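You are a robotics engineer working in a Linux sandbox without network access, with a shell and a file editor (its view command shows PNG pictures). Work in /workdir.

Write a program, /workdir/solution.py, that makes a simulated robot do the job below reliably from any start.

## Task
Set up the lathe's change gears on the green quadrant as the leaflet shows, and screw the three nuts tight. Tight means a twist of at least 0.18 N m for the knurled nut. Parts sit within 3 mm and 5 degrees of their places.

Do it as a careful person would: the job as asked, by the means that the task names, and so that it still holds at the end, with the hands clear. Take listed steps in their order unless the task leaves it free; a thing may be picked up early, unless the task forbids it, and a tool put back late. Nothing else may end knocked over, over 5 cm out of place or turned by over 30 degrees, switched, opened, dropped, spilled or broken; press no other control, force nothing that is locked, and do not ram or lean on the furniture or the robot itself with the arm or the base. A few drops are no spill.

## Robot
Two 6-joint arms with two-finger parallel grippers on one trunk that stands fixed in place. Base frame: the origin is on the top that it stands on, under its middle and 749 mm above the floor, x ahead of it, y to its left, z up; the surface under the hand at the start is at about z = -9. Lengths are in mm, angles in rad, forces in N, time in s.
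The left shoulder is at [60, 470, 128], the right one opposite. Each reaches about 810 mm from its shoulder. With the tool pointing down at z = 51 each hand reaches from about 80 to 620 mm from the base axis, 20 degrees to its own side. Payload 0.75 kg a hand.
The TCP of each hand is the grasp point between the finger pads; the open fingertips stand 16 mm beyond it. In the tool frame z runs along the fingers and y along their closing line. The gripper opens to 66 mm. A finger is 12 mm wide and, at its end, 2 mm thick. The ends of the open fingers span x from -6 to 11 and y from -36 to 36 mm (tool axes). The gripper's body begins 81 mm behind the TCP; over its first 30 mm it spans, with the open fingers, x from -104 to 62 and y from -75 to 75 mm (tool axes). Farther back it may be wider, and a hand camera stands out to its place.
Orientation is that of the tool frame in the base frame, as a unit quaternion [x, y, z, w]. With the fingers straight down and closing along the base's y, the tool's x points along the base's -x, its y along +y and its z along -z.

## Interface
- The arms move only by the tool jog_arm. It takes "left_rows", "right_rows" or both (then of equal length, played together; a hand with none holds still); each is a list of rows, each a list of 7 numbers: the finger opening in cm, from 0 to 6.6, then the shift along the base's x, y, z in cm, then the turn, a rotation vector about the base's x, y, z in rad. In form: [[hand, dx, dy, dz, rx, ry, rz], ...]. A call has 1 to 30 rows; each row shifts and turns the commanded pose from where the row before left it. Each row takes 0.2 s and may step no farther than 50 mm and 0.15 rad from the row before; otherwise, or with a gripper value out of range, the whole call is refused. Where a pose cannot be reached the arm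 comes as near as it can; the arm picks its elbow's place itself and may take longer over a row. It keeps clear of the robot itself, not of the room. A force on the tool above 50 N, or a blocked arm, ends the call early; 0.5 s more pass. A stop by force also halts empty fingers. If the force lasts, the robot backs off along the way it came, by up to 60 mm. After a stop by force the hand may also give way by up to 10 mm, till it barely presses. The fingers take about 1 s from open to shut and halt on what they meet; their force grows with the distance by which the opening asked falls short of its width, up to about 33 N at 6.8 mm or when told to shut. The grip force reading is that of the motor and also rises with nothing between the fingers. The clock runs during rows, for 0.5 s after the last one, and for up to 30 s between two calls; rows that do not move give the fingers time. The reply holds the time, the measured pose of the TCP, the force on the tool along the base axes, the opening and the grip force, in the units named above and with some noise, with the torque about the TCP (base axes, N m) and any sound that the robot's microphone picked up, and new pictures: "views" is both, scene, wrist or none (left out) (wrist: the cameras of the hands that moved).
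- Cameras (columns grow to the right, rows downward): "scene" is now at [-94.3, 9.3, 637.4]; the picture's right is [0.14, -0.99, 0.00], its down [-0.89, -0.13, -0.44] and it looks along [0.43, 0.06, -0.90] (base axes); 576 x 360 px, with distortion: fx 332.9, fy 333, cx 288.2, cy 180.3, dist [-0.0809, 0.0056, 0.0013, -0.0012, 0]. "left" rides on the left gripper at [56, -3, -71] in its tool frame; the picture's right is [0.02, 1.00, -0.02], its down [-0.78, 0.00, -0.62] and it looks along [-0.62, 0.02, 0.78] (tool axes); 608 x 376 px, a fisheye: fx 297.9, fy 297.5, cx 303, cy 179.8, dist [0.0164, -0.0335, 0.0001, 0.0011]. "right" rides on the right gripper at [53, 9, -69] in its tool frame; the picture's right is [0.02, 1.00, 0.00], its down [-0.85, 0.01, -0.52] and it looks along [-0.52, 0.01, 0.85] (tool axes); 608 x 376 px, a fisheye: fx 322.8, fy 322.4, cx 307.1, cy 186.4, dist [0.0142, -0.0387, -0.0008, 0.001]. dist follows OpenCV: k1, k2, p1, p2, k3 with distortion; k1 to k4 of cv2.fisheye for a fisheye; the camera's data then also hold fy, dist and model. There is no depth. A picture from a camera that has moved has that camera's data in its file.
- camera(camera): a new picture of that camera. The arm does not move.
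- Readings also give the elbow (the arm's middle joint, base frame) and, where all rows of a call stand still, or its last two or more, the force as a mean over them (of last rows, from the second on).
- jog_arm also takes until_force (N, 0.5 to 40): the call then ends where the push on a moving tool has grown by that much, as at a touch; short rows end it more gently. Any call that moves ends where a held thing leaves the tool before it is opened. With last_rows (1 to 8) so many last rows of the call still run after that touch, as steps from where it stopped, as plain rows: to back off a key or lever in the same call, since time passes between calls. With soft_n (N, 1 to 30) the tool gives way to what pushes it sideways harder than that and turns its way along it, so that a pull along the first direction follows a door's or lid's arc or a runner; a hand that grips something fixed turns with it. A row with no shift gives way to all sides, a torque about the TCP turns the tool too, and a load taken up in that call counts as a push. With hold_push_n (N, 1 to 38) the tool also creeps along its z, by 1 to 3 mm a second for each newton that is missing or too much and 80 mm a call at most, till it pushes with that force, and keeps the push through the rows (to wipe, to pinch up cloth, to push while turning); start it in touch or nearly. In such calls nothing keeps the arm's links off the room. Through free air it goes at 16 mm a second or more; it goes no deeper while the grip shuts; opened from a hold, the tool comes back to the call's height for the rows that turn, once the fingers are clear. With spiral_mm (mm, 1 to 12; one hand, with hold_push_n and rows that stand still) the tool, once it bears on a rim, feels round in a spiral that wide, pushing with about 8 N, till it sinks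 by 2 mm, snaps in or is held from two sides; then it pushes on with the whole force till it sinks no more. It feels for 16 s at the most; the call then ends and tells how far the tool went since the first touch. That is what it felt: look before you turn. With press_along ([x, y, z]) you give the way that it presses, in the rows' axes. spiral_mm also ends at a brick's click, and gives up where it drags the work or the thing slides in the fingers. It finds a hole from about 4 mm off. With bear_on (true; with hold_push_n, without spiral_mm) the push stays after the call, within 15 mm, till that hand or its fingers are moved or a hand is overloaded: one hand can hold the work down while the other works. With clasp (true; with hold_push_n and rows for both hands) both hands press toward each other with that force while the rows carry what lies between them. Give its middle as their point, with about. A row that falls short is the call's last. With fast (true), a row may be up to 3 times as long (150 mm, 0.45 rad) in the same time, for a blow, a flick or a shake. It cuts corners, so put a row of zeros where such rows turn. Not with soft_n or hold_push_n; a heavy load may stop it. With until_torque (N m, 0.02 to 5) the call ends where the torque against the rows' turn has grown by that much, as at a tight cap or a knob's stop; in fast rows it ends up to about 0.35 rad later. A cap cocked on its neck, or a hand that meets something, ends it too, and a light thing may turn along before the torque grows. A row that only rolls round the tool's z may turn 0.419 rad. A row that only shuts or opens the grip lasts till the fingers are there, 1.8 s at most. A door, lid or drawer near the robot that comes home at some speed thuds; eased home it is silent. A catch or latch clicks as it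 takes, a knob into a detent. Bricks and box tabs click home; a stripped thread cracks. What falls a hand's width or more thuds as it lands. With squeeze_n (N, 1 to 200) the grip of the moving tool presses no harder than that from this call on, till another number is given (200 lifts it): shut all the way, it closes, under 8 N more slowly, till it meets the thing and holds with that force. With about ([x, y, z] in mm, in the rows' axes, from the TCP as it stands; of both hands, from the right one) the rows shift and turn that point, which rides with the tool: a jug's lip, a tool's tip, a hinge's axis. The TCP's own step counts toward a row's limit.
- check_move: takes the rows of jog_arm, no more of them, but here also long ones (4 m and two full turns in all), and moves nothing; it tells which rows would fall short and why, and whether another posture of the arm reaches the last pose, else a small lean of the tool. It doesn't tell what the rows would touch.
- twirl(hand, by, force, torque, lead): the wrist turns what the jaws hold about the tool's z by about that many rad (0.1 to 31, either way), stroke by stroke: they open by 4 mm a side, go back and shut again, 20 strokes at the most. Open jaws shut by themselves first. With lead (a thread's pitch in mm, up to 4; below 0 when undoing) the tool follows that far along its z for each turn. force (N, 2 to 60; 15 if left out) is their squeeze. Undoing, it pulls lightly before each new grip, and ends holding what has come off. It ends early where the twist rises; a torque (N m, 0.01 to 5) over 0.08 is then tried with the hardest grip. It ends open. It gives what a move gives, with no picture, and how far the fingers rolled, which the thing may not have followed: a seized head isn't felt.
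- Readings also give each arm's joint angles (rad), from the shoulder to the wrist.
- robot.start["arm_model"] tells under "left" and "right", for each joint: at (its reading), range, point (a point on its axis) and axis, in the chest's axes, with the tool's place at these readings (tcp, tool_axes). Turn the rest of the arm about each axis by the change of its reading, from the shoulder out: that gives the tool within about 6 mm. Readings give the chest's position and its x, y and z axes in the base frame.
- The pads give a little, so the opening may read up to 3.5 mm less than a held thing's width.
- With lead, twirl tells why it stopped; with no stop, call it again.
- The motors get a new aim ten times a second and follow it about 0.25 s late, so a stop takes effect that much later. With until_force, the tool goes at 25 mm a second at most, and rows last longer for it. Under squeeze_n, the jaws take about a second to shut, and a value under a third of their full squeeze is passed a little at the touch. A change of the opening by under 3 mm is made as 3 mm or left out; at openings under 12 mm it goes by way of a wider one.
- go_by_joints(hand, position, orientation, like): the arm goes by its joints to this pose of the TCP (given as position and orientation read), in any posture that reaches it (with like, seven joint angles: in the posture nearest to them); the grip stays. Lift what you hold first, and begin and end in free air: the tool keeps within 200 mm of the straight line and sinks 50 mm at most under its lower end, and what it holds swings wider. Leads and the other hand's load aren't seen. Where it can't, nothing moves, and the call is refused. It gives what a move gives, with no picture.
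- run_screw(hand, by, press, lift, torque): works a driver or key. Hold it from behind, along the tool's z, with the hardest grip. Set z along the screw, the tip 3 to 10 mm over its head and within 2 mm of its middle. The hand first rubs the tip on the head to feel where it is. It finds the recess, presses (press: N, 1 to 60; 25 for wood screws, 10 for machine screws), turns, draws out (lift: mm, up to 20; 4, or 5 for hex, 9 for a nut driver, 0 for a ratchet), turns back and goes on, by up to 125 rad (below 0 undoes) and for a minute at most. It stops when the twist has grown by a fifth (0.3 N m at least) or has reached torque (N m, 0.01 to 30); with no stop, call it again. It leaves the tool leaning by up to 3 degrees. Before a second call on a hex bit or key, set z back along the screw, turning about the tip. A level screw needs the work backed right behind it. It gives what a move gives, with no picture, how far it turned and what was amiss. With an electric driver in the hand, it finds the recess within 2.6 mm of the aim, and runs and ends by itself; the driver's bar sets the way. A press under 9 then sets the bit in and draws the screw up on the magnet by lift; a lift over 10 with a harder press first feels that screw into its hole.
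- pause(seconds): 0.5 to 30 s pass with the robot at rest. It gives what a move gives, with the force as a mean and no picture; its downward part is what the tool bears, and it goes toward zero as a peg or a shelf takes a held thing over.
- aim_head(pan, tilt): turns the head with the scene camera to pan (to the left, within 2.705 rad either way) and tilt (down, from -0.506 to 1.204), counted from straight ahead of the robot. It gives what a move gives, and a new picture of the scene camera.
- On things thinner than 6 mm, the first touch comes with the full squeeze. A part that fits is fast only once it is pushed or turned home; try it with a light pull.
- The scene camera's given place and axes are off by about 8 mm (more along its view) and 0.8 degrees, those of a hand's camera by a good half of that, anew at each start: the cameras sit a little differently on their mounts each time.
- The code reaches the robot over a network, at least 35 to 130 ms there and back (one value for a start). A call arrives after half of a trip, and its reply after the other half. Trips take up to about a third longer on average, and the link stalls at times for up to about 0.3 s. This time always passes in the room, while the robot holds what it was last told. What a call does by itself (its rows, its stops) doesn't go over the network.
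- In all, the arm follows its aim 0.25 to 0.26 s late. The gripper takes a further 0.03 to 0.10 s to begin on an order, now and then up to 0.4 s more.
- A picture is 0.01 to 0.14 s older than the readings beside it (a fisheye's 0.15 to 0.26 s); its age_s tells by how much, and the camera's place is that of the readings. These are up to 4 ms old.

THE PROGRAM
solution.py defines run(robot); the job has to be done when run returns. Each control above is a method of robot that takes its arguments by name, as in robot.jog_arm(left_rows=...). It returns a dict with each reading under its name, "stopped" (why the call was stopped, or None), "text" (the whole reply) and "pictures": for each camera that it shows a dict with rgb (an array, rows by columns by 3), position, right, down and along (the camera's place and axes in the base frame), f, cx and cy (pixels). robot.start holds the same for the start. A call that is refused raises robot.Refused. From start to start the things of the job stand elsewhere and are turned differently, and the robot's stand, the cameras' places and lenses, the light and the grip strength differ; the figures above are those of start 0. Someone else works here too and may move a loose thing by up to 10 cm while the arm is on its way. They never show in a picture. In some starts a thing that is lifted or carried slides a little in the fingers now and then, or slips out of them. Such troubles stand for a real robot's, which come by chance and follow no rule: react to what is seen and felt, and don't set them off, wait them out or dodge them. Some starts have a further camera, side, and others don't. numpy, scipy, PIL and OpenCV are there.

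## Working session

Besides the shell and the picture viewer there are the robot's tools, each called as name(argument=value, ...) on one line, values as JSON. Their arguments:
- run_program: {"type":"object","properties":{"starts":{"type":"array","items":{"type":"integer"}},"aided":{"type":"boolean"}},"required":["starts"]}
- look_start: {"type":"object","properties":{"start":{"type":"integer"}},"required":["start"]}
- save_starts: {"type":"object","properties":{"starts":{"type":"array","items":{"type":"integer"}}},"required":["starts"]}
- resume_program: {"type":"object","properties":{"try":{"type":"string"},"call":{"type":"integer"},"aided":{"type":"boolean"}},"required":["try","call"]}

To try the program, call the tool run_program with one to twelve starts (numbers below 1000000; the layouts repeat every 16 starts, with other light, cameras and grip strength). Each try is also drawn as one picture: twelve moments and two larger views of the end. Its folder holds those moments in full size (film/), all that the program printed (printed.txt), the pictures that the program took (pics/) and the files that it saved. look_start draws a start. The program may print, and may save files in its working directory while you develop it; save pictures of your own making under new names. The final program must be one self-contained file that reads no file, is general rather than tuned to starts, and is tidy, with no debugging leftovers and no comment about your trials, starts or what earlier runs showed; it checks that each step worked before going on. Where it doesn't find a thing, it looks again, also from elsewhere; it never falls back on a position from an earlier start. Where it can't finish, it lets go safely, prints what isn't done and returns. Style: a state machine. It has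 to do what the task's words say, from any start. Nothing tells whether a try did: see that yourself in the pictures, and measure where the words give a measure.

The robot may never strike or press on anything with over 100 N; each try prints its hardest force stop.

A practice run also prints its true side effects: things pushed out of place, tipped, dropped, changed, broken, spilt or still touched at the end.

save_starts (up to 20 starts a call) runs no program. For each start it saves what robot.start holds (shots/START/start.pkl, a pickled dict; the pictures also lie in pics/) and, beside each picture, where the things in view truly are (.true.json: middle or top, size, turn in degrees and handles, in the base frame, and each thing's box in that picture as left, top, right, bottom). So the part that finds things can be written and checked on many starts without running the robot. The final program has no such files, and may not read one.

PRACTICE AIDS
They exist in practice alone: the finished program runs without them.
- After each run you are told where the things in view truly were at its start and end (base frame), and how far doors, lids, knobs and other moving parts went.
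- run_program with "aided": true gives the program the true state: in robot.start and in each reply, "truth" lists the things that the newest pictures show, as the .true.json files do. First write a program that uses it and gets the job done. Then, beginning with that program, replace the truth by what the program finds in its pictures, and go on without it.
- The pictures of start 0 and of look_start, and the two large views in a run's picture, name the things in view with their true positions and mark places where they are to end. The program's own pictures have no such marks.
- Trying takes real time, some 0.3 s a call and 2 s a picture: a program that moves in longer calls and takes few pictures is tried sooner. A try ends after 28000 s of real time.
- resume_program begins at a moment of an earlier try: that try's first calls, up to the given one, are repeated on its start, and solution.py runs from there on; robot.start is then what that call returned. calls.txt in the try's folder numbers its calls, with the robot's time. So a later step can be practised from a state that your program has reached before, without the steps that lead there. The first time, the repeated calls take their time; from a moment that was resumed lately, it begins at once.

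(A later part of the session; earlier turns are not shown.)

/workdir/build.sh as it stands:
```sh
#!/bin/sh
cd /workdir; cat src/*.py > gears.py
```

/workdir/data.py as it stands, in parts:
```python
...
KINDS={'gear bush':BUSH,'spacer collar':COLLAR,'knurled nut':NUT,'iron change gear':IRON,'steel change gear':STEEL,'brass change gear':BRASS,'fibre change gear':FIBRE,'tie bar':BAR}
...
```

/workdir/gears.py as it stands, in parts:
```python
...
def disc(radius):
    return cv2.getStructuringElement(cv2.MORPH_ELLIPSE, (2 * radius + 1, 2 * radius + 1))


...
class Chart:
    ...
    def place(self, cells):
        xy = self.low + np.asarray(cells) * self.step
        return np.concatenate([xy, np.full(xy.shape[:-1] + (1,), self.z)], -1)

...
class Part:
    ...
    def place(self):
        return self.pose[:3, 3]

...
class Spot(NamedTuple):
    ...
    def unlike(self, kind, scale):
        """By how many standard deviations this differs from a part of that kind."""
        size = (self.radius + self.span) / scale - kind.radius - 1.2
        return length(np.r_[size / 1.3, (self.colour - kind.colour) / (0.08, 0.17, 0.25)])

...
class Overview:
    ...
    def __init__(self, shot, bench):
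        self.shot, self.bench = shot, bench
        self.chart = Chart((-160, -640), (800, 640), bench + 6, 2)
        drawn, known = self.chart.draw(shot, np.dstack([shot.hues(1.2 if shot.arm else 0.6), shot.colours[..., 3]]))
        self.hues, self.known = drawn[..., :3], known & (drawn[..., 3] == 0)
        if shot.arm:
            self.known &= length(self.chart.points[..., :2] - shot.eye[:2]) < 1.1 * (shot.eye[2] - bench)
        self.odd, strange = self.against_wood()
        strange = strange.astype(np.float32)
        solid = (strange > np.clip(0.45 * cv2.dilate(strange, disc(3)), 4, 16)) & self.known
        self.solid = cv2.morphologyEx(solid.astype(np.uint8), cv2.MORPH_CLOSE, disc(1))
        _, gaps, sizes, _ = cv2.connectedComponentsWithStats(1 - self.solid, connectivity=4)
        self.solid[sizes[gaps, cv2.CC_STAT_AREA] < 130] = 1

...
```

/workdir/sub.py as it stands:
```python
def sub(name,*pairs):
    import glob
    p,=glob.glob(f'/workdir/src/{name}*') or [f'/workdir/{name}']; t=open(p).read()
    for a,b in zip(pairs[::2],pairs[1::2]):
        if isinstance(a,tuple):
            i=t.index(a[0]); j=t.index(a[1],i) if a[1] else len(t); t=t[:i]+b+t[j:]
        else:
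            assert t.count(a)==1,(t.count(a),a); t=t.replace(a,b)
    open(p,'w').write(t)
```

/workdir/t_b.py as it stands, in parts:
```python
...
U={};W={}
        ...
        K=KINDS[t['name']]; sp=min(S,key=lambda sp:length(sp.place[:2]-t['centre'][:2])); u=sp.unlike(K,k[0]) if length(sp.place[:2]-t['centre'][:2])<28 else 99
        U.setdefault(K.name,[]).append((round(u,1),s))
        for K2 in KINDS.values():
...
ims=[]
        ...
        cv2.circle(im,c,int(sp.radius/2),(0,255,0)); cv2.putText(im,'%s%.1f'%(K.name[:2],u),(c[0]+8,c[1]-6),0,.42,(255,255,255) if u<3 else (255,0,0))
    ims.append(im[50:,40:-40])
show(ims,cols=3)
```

View /workdir/view/a.png

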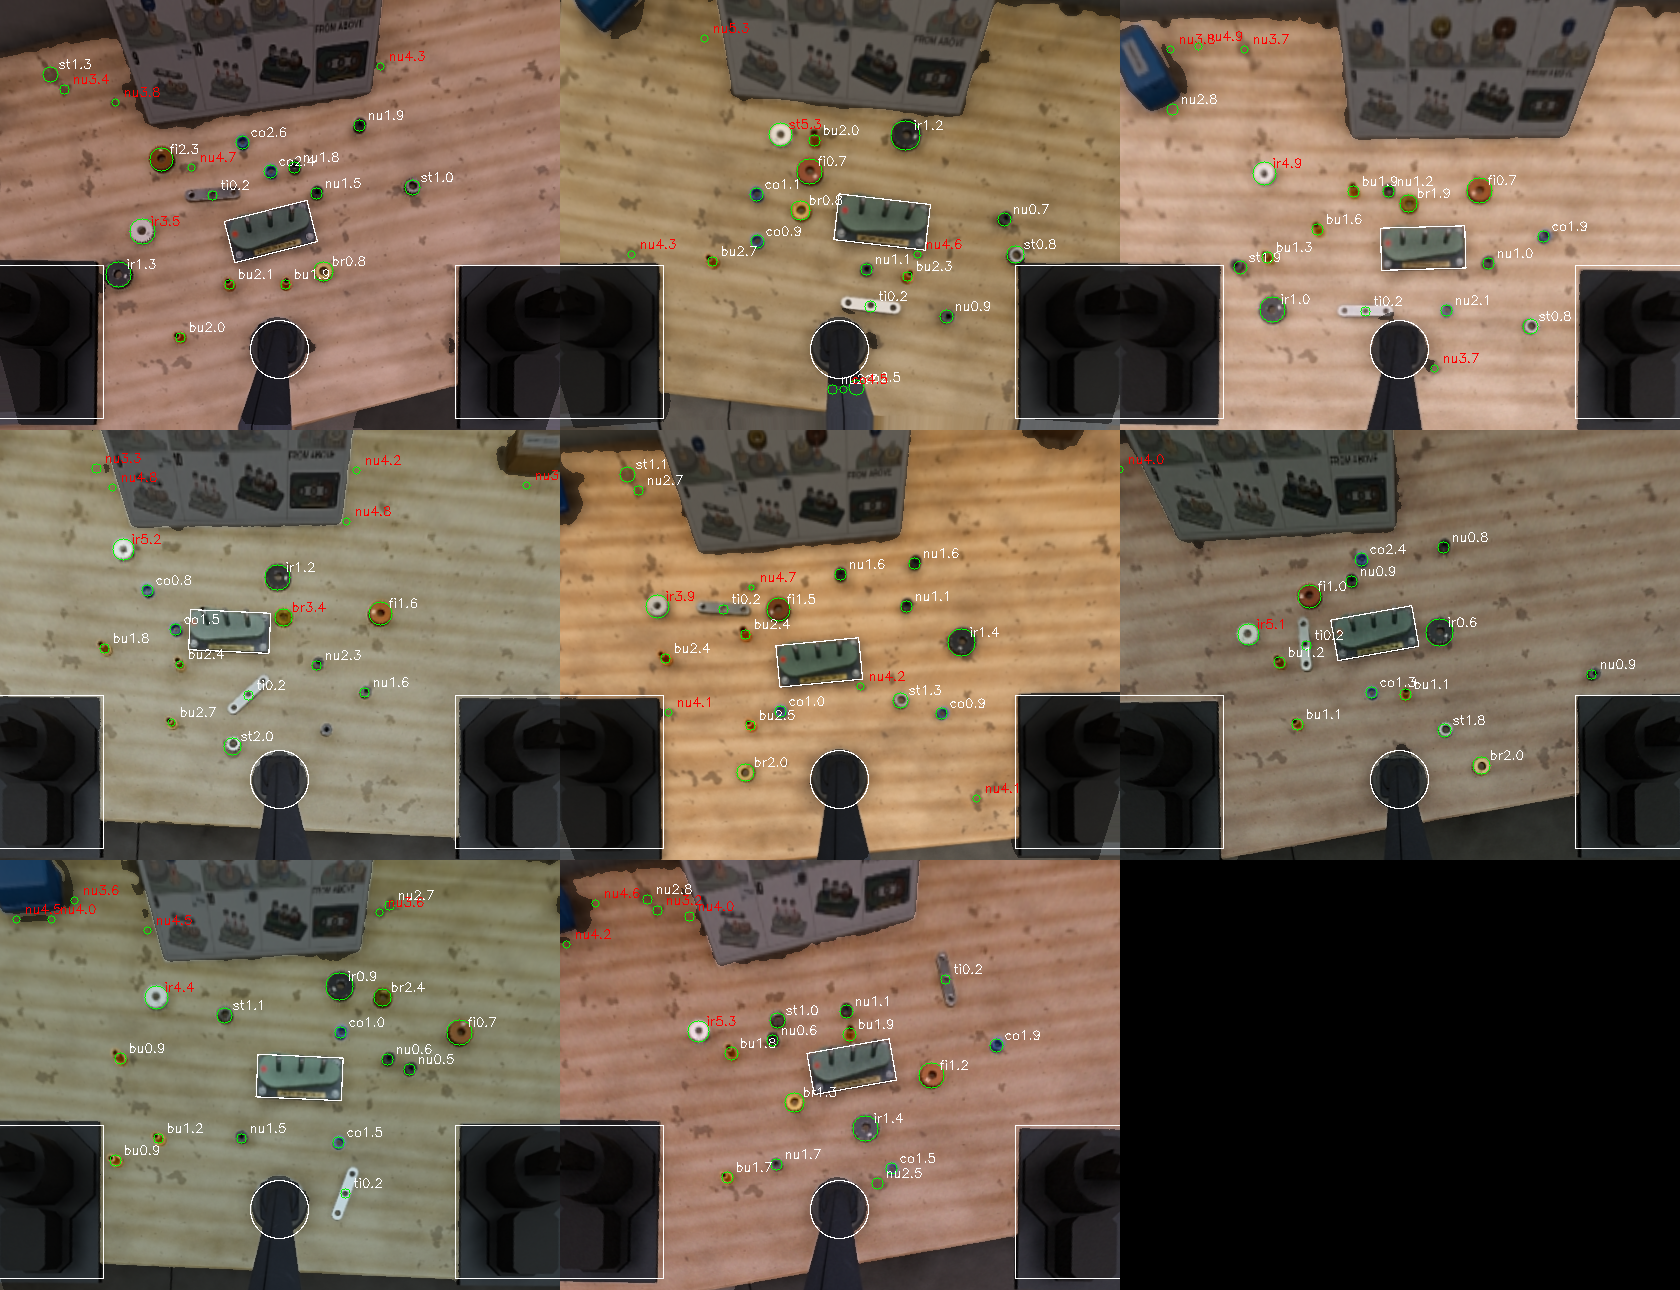

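```bash
cd /workdir && export OMP_NUM_THREADS=1 OPENBLAS_NUM_THREADS=1 && python3 - <<'EOF'
from sub import sub
sub('i_','np.clip(0.45 * cv2.dilate(strange, disc(3)), 4, 16)','np.clip(0.45 * cv2.dilate(cv2.blur(strange, (7, 7)), disc(5)), 3.8, 13)')
sub('t_b.py',"        U.setdefault","        if u>4: print(s,t['name'],t['centre'],u)\n        U.setdefault","    ims.append(im[50","    print(s,sorted('%s%.1f'%(K.name[:2],sp.unlike(K,q.scale)) for sp in S for K in [min(KINDS.values(),key=lambda K:sp.unlike(K,q.scale))] if sp.unlike(K,q.scale)<3.6 and sp.place[0]<500))\n    ims.append(im[50")
EOF
./build.sh; python3 t_b.py | cut -c1-200
```

```text
0 knurled nut [442.0, -158.0, -2.0] 99
12 brass change gear [269.0, -224.0, -1.0] 8.177698081666989
25 gear bush [352.0, 156.0, 6.0] 99
25 tie bar [413.0, -33.0, -3.0] 99
steel gear [(1.5, 7), (1.6, 28), (2.0, 14), (2.4, 5), (2.8, 21)] [(2.9, 'brass'), (2.9, 'nut'), (2.9, 'nut')]
iron gear [(1.5, 29), (1.7, 4), (1.9, 14), (1.9, 35), (2.6, 0)] [(4.5, 'fibre'), (5.1, 'fibre'), (5.4, 'fibre')]
brass gear [(2.7, 14), (2.7, 23), (2.8, 5), (2.9, 17), (8.2, 12)] [(3.3, 'steel'), (3.6, 'steel'), (3.7, 'steel')]
fibre gear [(2.1, 0), (2.1, 9), (2.3, 12), (2.7, 23), (3.8, 32)] [(4.5, 'brass'), (4.5, 'brass'), (4.6, 'brass')]
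bush [(2.8, 12), (2.9, 9), (3.2, 12), (3.4, 28), (99.0, 25)] [(3.0, 'brass'), (5.0, 'brass'), (5.3, 'brass')]
collar [(2.6, 15), (2.6, 15), (2.7, 0), (2.7, 4), (2.8, 7)] [(2.8, 'nut'), (2.8, 'nut'), (2.8, 'nut')]
tie bar [(0.2, 32), (0.2, 33), (0.2, 34), (0.2, 35), (99.0, 25)] [(20.9, 'iron '), (21.1, 'iron '), (21.2, 'iron ')]
nut [(2.1, 31), (2.2, 21), (2.3, 30), (2.5, 25), (99.0, 0)] [(2.3, 'colla'), (2.3, 'colla'), (2.5, 'colla')]
0 ['br0.8', 'bu1.5', 'bu1.5', 'bu1.5', 'co2.4', 'co2.6', 'fi2.3', 'ir1.0', 'ir3.5', 'nu1.5', 'nu1.8', 'nu1.9', 'st1.3', 'ti0.2']
2 ['br0.9', 'bu1.5', 'bu1.6', 'bu1.7', 'co1.3', 'co1.5', 'co2.5', 'fi0.6', 'ir1.2', 'nu0.7', 'nu1.1', 'nu1.4', 'nu2.7', 'st0.8', 'ti0.2']
4 ['br1.7', 'bu1.4', 'bu1.7', 'bu1.9', 'co2.1', 'fi0.7', 'ir1.1', 'nu0.7', 'nu0.7', 'nu1.1', 'nu2.3', 'nu3.2', 'st0.7', 'ti0.2']
5 ['br3.3', 'bu1.1', 'bu1.5', 'bu1.9', 'co1.6', 'co1.8', 'fi1.6', 'ir1.3', 'nu1.4', 'nu1.6', 'nu2.6', 'st2.3', 'ti0.2']
6 ['br2.0', 'bu1.7', 'bu1.7', 'bu1.9', 'co1.2', 'co1.5', 'fi1.5', 'ir1.5', 'nu1.1', 'nu1.6', 'nu1.7', 'st1.3', 'ti0.2']
7 ['br2.0', 'bu1.4', 'bu1.4', 'bu1.9', 'co1.8', 'co2.9', 'fi0.9', 'ir0.7', 'nu0.7', 'nu0.8', 'nu1.0', 'st1.7', 'ti0.2']
8 ['br2.3', 'bu1.0', 'bu1.0', 'bu1.1', 'co1.4', 'co1.8', 'fi0.7', 'ir1.0', 'nu0.6', 'nu0.8', 'nu1.7', 'st0.9', 'ti0.2']
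10 ['br1.3', 'bu1.9', 'bu2.2', 'bu2.5', 'co1.9', 'co2.1', 'fi1.2', 'ir1.5', 'nu0.5', 'nu0.7', 'nu1.8', 'nu2.4', 'st0.9', 'ti0.2']
```

```bash
cd /workdir && wc -l src/* && cat src/i_bench.py
```

```text
  111 src/a_geometry.py
  104 src/b_shot.py
   75 src/c_model.py
  116 src/d_arm.py
  137 src/e_calib.py
   85 src/f_outline.py
   70 src/g_quadrant.py
  136 src/h_parts.py
  116 src/i_bench.py
  950 total
# ---------------------------------------------------------------- what lies on the bench

def box_distance(points, pose, half, top):
    """How far points lie outside an upright box."""
    local = np.abs(carry(inverse(pose), points)[..., :2]) - half
    return outside(np.concatenate([local, points[..., 2:] - top], -1))


def drum_distance(points, centre, radius, top):
    return outside(np.stack([length(points[..., :2] - centre[:2]) - radius, points[..., 2] - top], -1))


def outside(gaps):
    return length(np.maximum(gaps, 0)) + np.minimum(gaps.max(-1), 0)


def robot_distance(points):
    """How far points lie from the robot's own mast, and from its arms' pedestals and foot plates."""
    points = np.where([False, True, False], np.abs(points), points)
    leaned = points + np.maximum(points[..., 2:] - 100, 0) * (0.3, 0, 0)
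    drums = (((0, 0), 58, 48), ((0, 0), 46, 72), ((0, 0), 36, 108),
             ((60, 470), 70, 82), ((60, 470), 50, 170), ((-50, 470), 65, 60))
    return np.min([drum_distance(leaned, (0, 0), 24, 700), box_distance(points, frame(place=(15, 470, 0)), (153, 118), 14),
                   *(drum_distance(points, *drum) for drum in drums)], axis=0)


class Spot(NamedTuple):
    """Something that lies on the bench: a round patch, or one drawn out by span to both sides."""
    place: np.ndarray
    radius: float
    colour: np.ndarray
    span: float = 0.0
    yaw: float = 0.0

    def unlike(self, kind, scale):
        """By how many standard deviations this differs from a part of that kind."""
        size = (self.radius + self.span) / scale - kind.radius - 1.2
        return length(np.r_[size / 1.3, (self.colour - kind.colour) / (0.08, 0.17, 0.25)])

    def distance(self, points):
        way = spokes(self.yaw)
        along = np.clip((points - self.place) @ way, -self.span, self.span)
        tall = self.radius < 17 and not self.span
        return drum_distance(points - along[..., None] * way, self.place, self.radius,
                             self.place[2] + (26 if tall else 12))


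class Overview:
    """One picture of the bench, seen from above and sorted into wood, large things and loose ones."""

    def __init__(self, shot, bench):
        self.shot, self.bench = shot, bench
        self.chart = Chart((-160, -640), (800, 640), bench + 6, 2)
        drawn, known = self.chart.draw(shot, np.dstack([shot.hues(1.2 if shot.arm else 0.6), shot.colours[..., 3]]))
        self.hues, self.known = drawn[..., :3], known & (drawn[..., 3] == 0)
        if shot.arm:
            self.known &= length(self.chart.points[..., :2] - shot.eye[:2]) < 1.1 * (shot.eye[2] - bench)
        self.odd, strange = self.against_wood()
        strange = strange.astype(np.float32)
        solid = (strange > np.clip(0.45 * cv2.dilate(cv2.blur(strange, (7, 7)), disc(5)), 3.8, 13)) & self.known
        self.solid = cv2.morphologyEx(solid.astype(np.uint8), cv2.MORPH_CLOSE, disc(1))
        _, gaps, sizes, _ = cv2.connectedComponentsWithStats(1 - self.solid, connectivity=4)
        self.solid[sizes[gaps, cv2.CC_STAT_AREA] < 130] = 1

    def against_wood(self):
        """How each cell's colour differs from the wood's, and by how many standard deviations."""
        x, y = np.moveaxis(np.clip((self.chart.points[..., :2] - (240, 0)) / (300, 480), -1.1, 1.1), -1, 0)
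        terms = np.dstack([x ** 0, x, y, x * x, x * y, y * y])
        zone = (np.abs(x) < 1) & (np.abs(y) < 1) & self.known
        middle = zone & (np.abs(x) < 0.7) & (np.abs(y) < 0.7)
        wood = middle & (np.abs(self.hues - np.median(self.hues[middle], axis=0)) < (0.06, 0.1, 0.3)).all(-1)
        for _ in range(5):
            odd = self.hues - terms @ np.linalg.lstsq(terms[wood], self.hues[wood], rcond=None)[0]
            scatter = np.cov(odd[wood].T) + np.diag([0.006, 0.008, 0.05]) ** 2
            strange = length(odd @ np.linalg.cholesky(np.linalg.inv(scatter)))
            wood = zone & (strange < 2.8)
        return odd, strange + 6 * np.maximum(odd[..., 2] - 0.1, 0)

    def large(self, quadrant):
        """The leaflet, boxes, and whatever lies beyond the bench's edges."""
        solid = self.solid * (quadrant.distance(self.chart.points) > 10) if quadrant else self.solid
        cores = cv2.morphologyEx(np.pad(solid, 50, "edge"), cv2.MORPH_OPEN, disc(21))[50:-50, 50:-50]
        return cv2.dilate(cores, disc(9)) & cv2.morphologyEx(solid, cv2.MORPH_OPEN, disc(4))

    def long_spot(self, loose, scale):
        """The patch that has the tie bar's shape, if there is one."""
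        around, finds = Chart((-74, -74), (75, 75), 0, self.chart.step).points, []
        for yaw in np.arange(0, np.pi, 0.05):
            gap = Spot(np.zeros(3), 11 * scale, None, 45 * scale, yaw).distance(around)
            inner, ring = gap < 0, np.abs(gap - 7) < 3
            score = cv2.filter2D(loose, cv2.CV_32F, inner / inner.sum() - ring / ring.sum())
            finds.append((*cv2.minMaxLoc(score)[1::2], yaw))
        score, cell, yaw = max(finds)
        if score < 0.58:
            return None
        return Spot(np.r_[self.chart.place(cell)[:2], self.bench], 12 * scale, np.array(BAR.colour), 45 * scale, yaw)

    def spots(self, quadrant):
        points = self.chart.points
        usable = (np.abs(points[..., :2] - (270, 0)) < (360, 570)).all(-1) & (self.large(quadrant) == 0)
        loose = self.solid * (usable & (robot_distance(points) > 2) & (quadrant.distance(points) > 2))
        bar = self.long_spot(loose, quadrant.scale)
        found = [bar] if bar else []
        if bar:
            loose[bar.distance(points) < 5] = 0
        while True:
            depth = blurred(cv2.distanceTransform(loose, cv2.DIST_L2, cv2.DIST_MASK_PRECISE), 0.8)
            _, radius, _, cell = cv2.minMaxLoc(depth)
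            if radius < 2.6:
                return found
            patch = cv2.circle(0 * loose, cell, int(1.3 * radius + 3.5), 1, -1) & loose > 0
            loose[patch] = 0
            found.append(Spot(np.r_[points[patch].mean(0)[:2], self.bench],
                              self.chart.step * np.sqrt(patch.sum() / np.pi), self.odd[patch].mean(0)))
```

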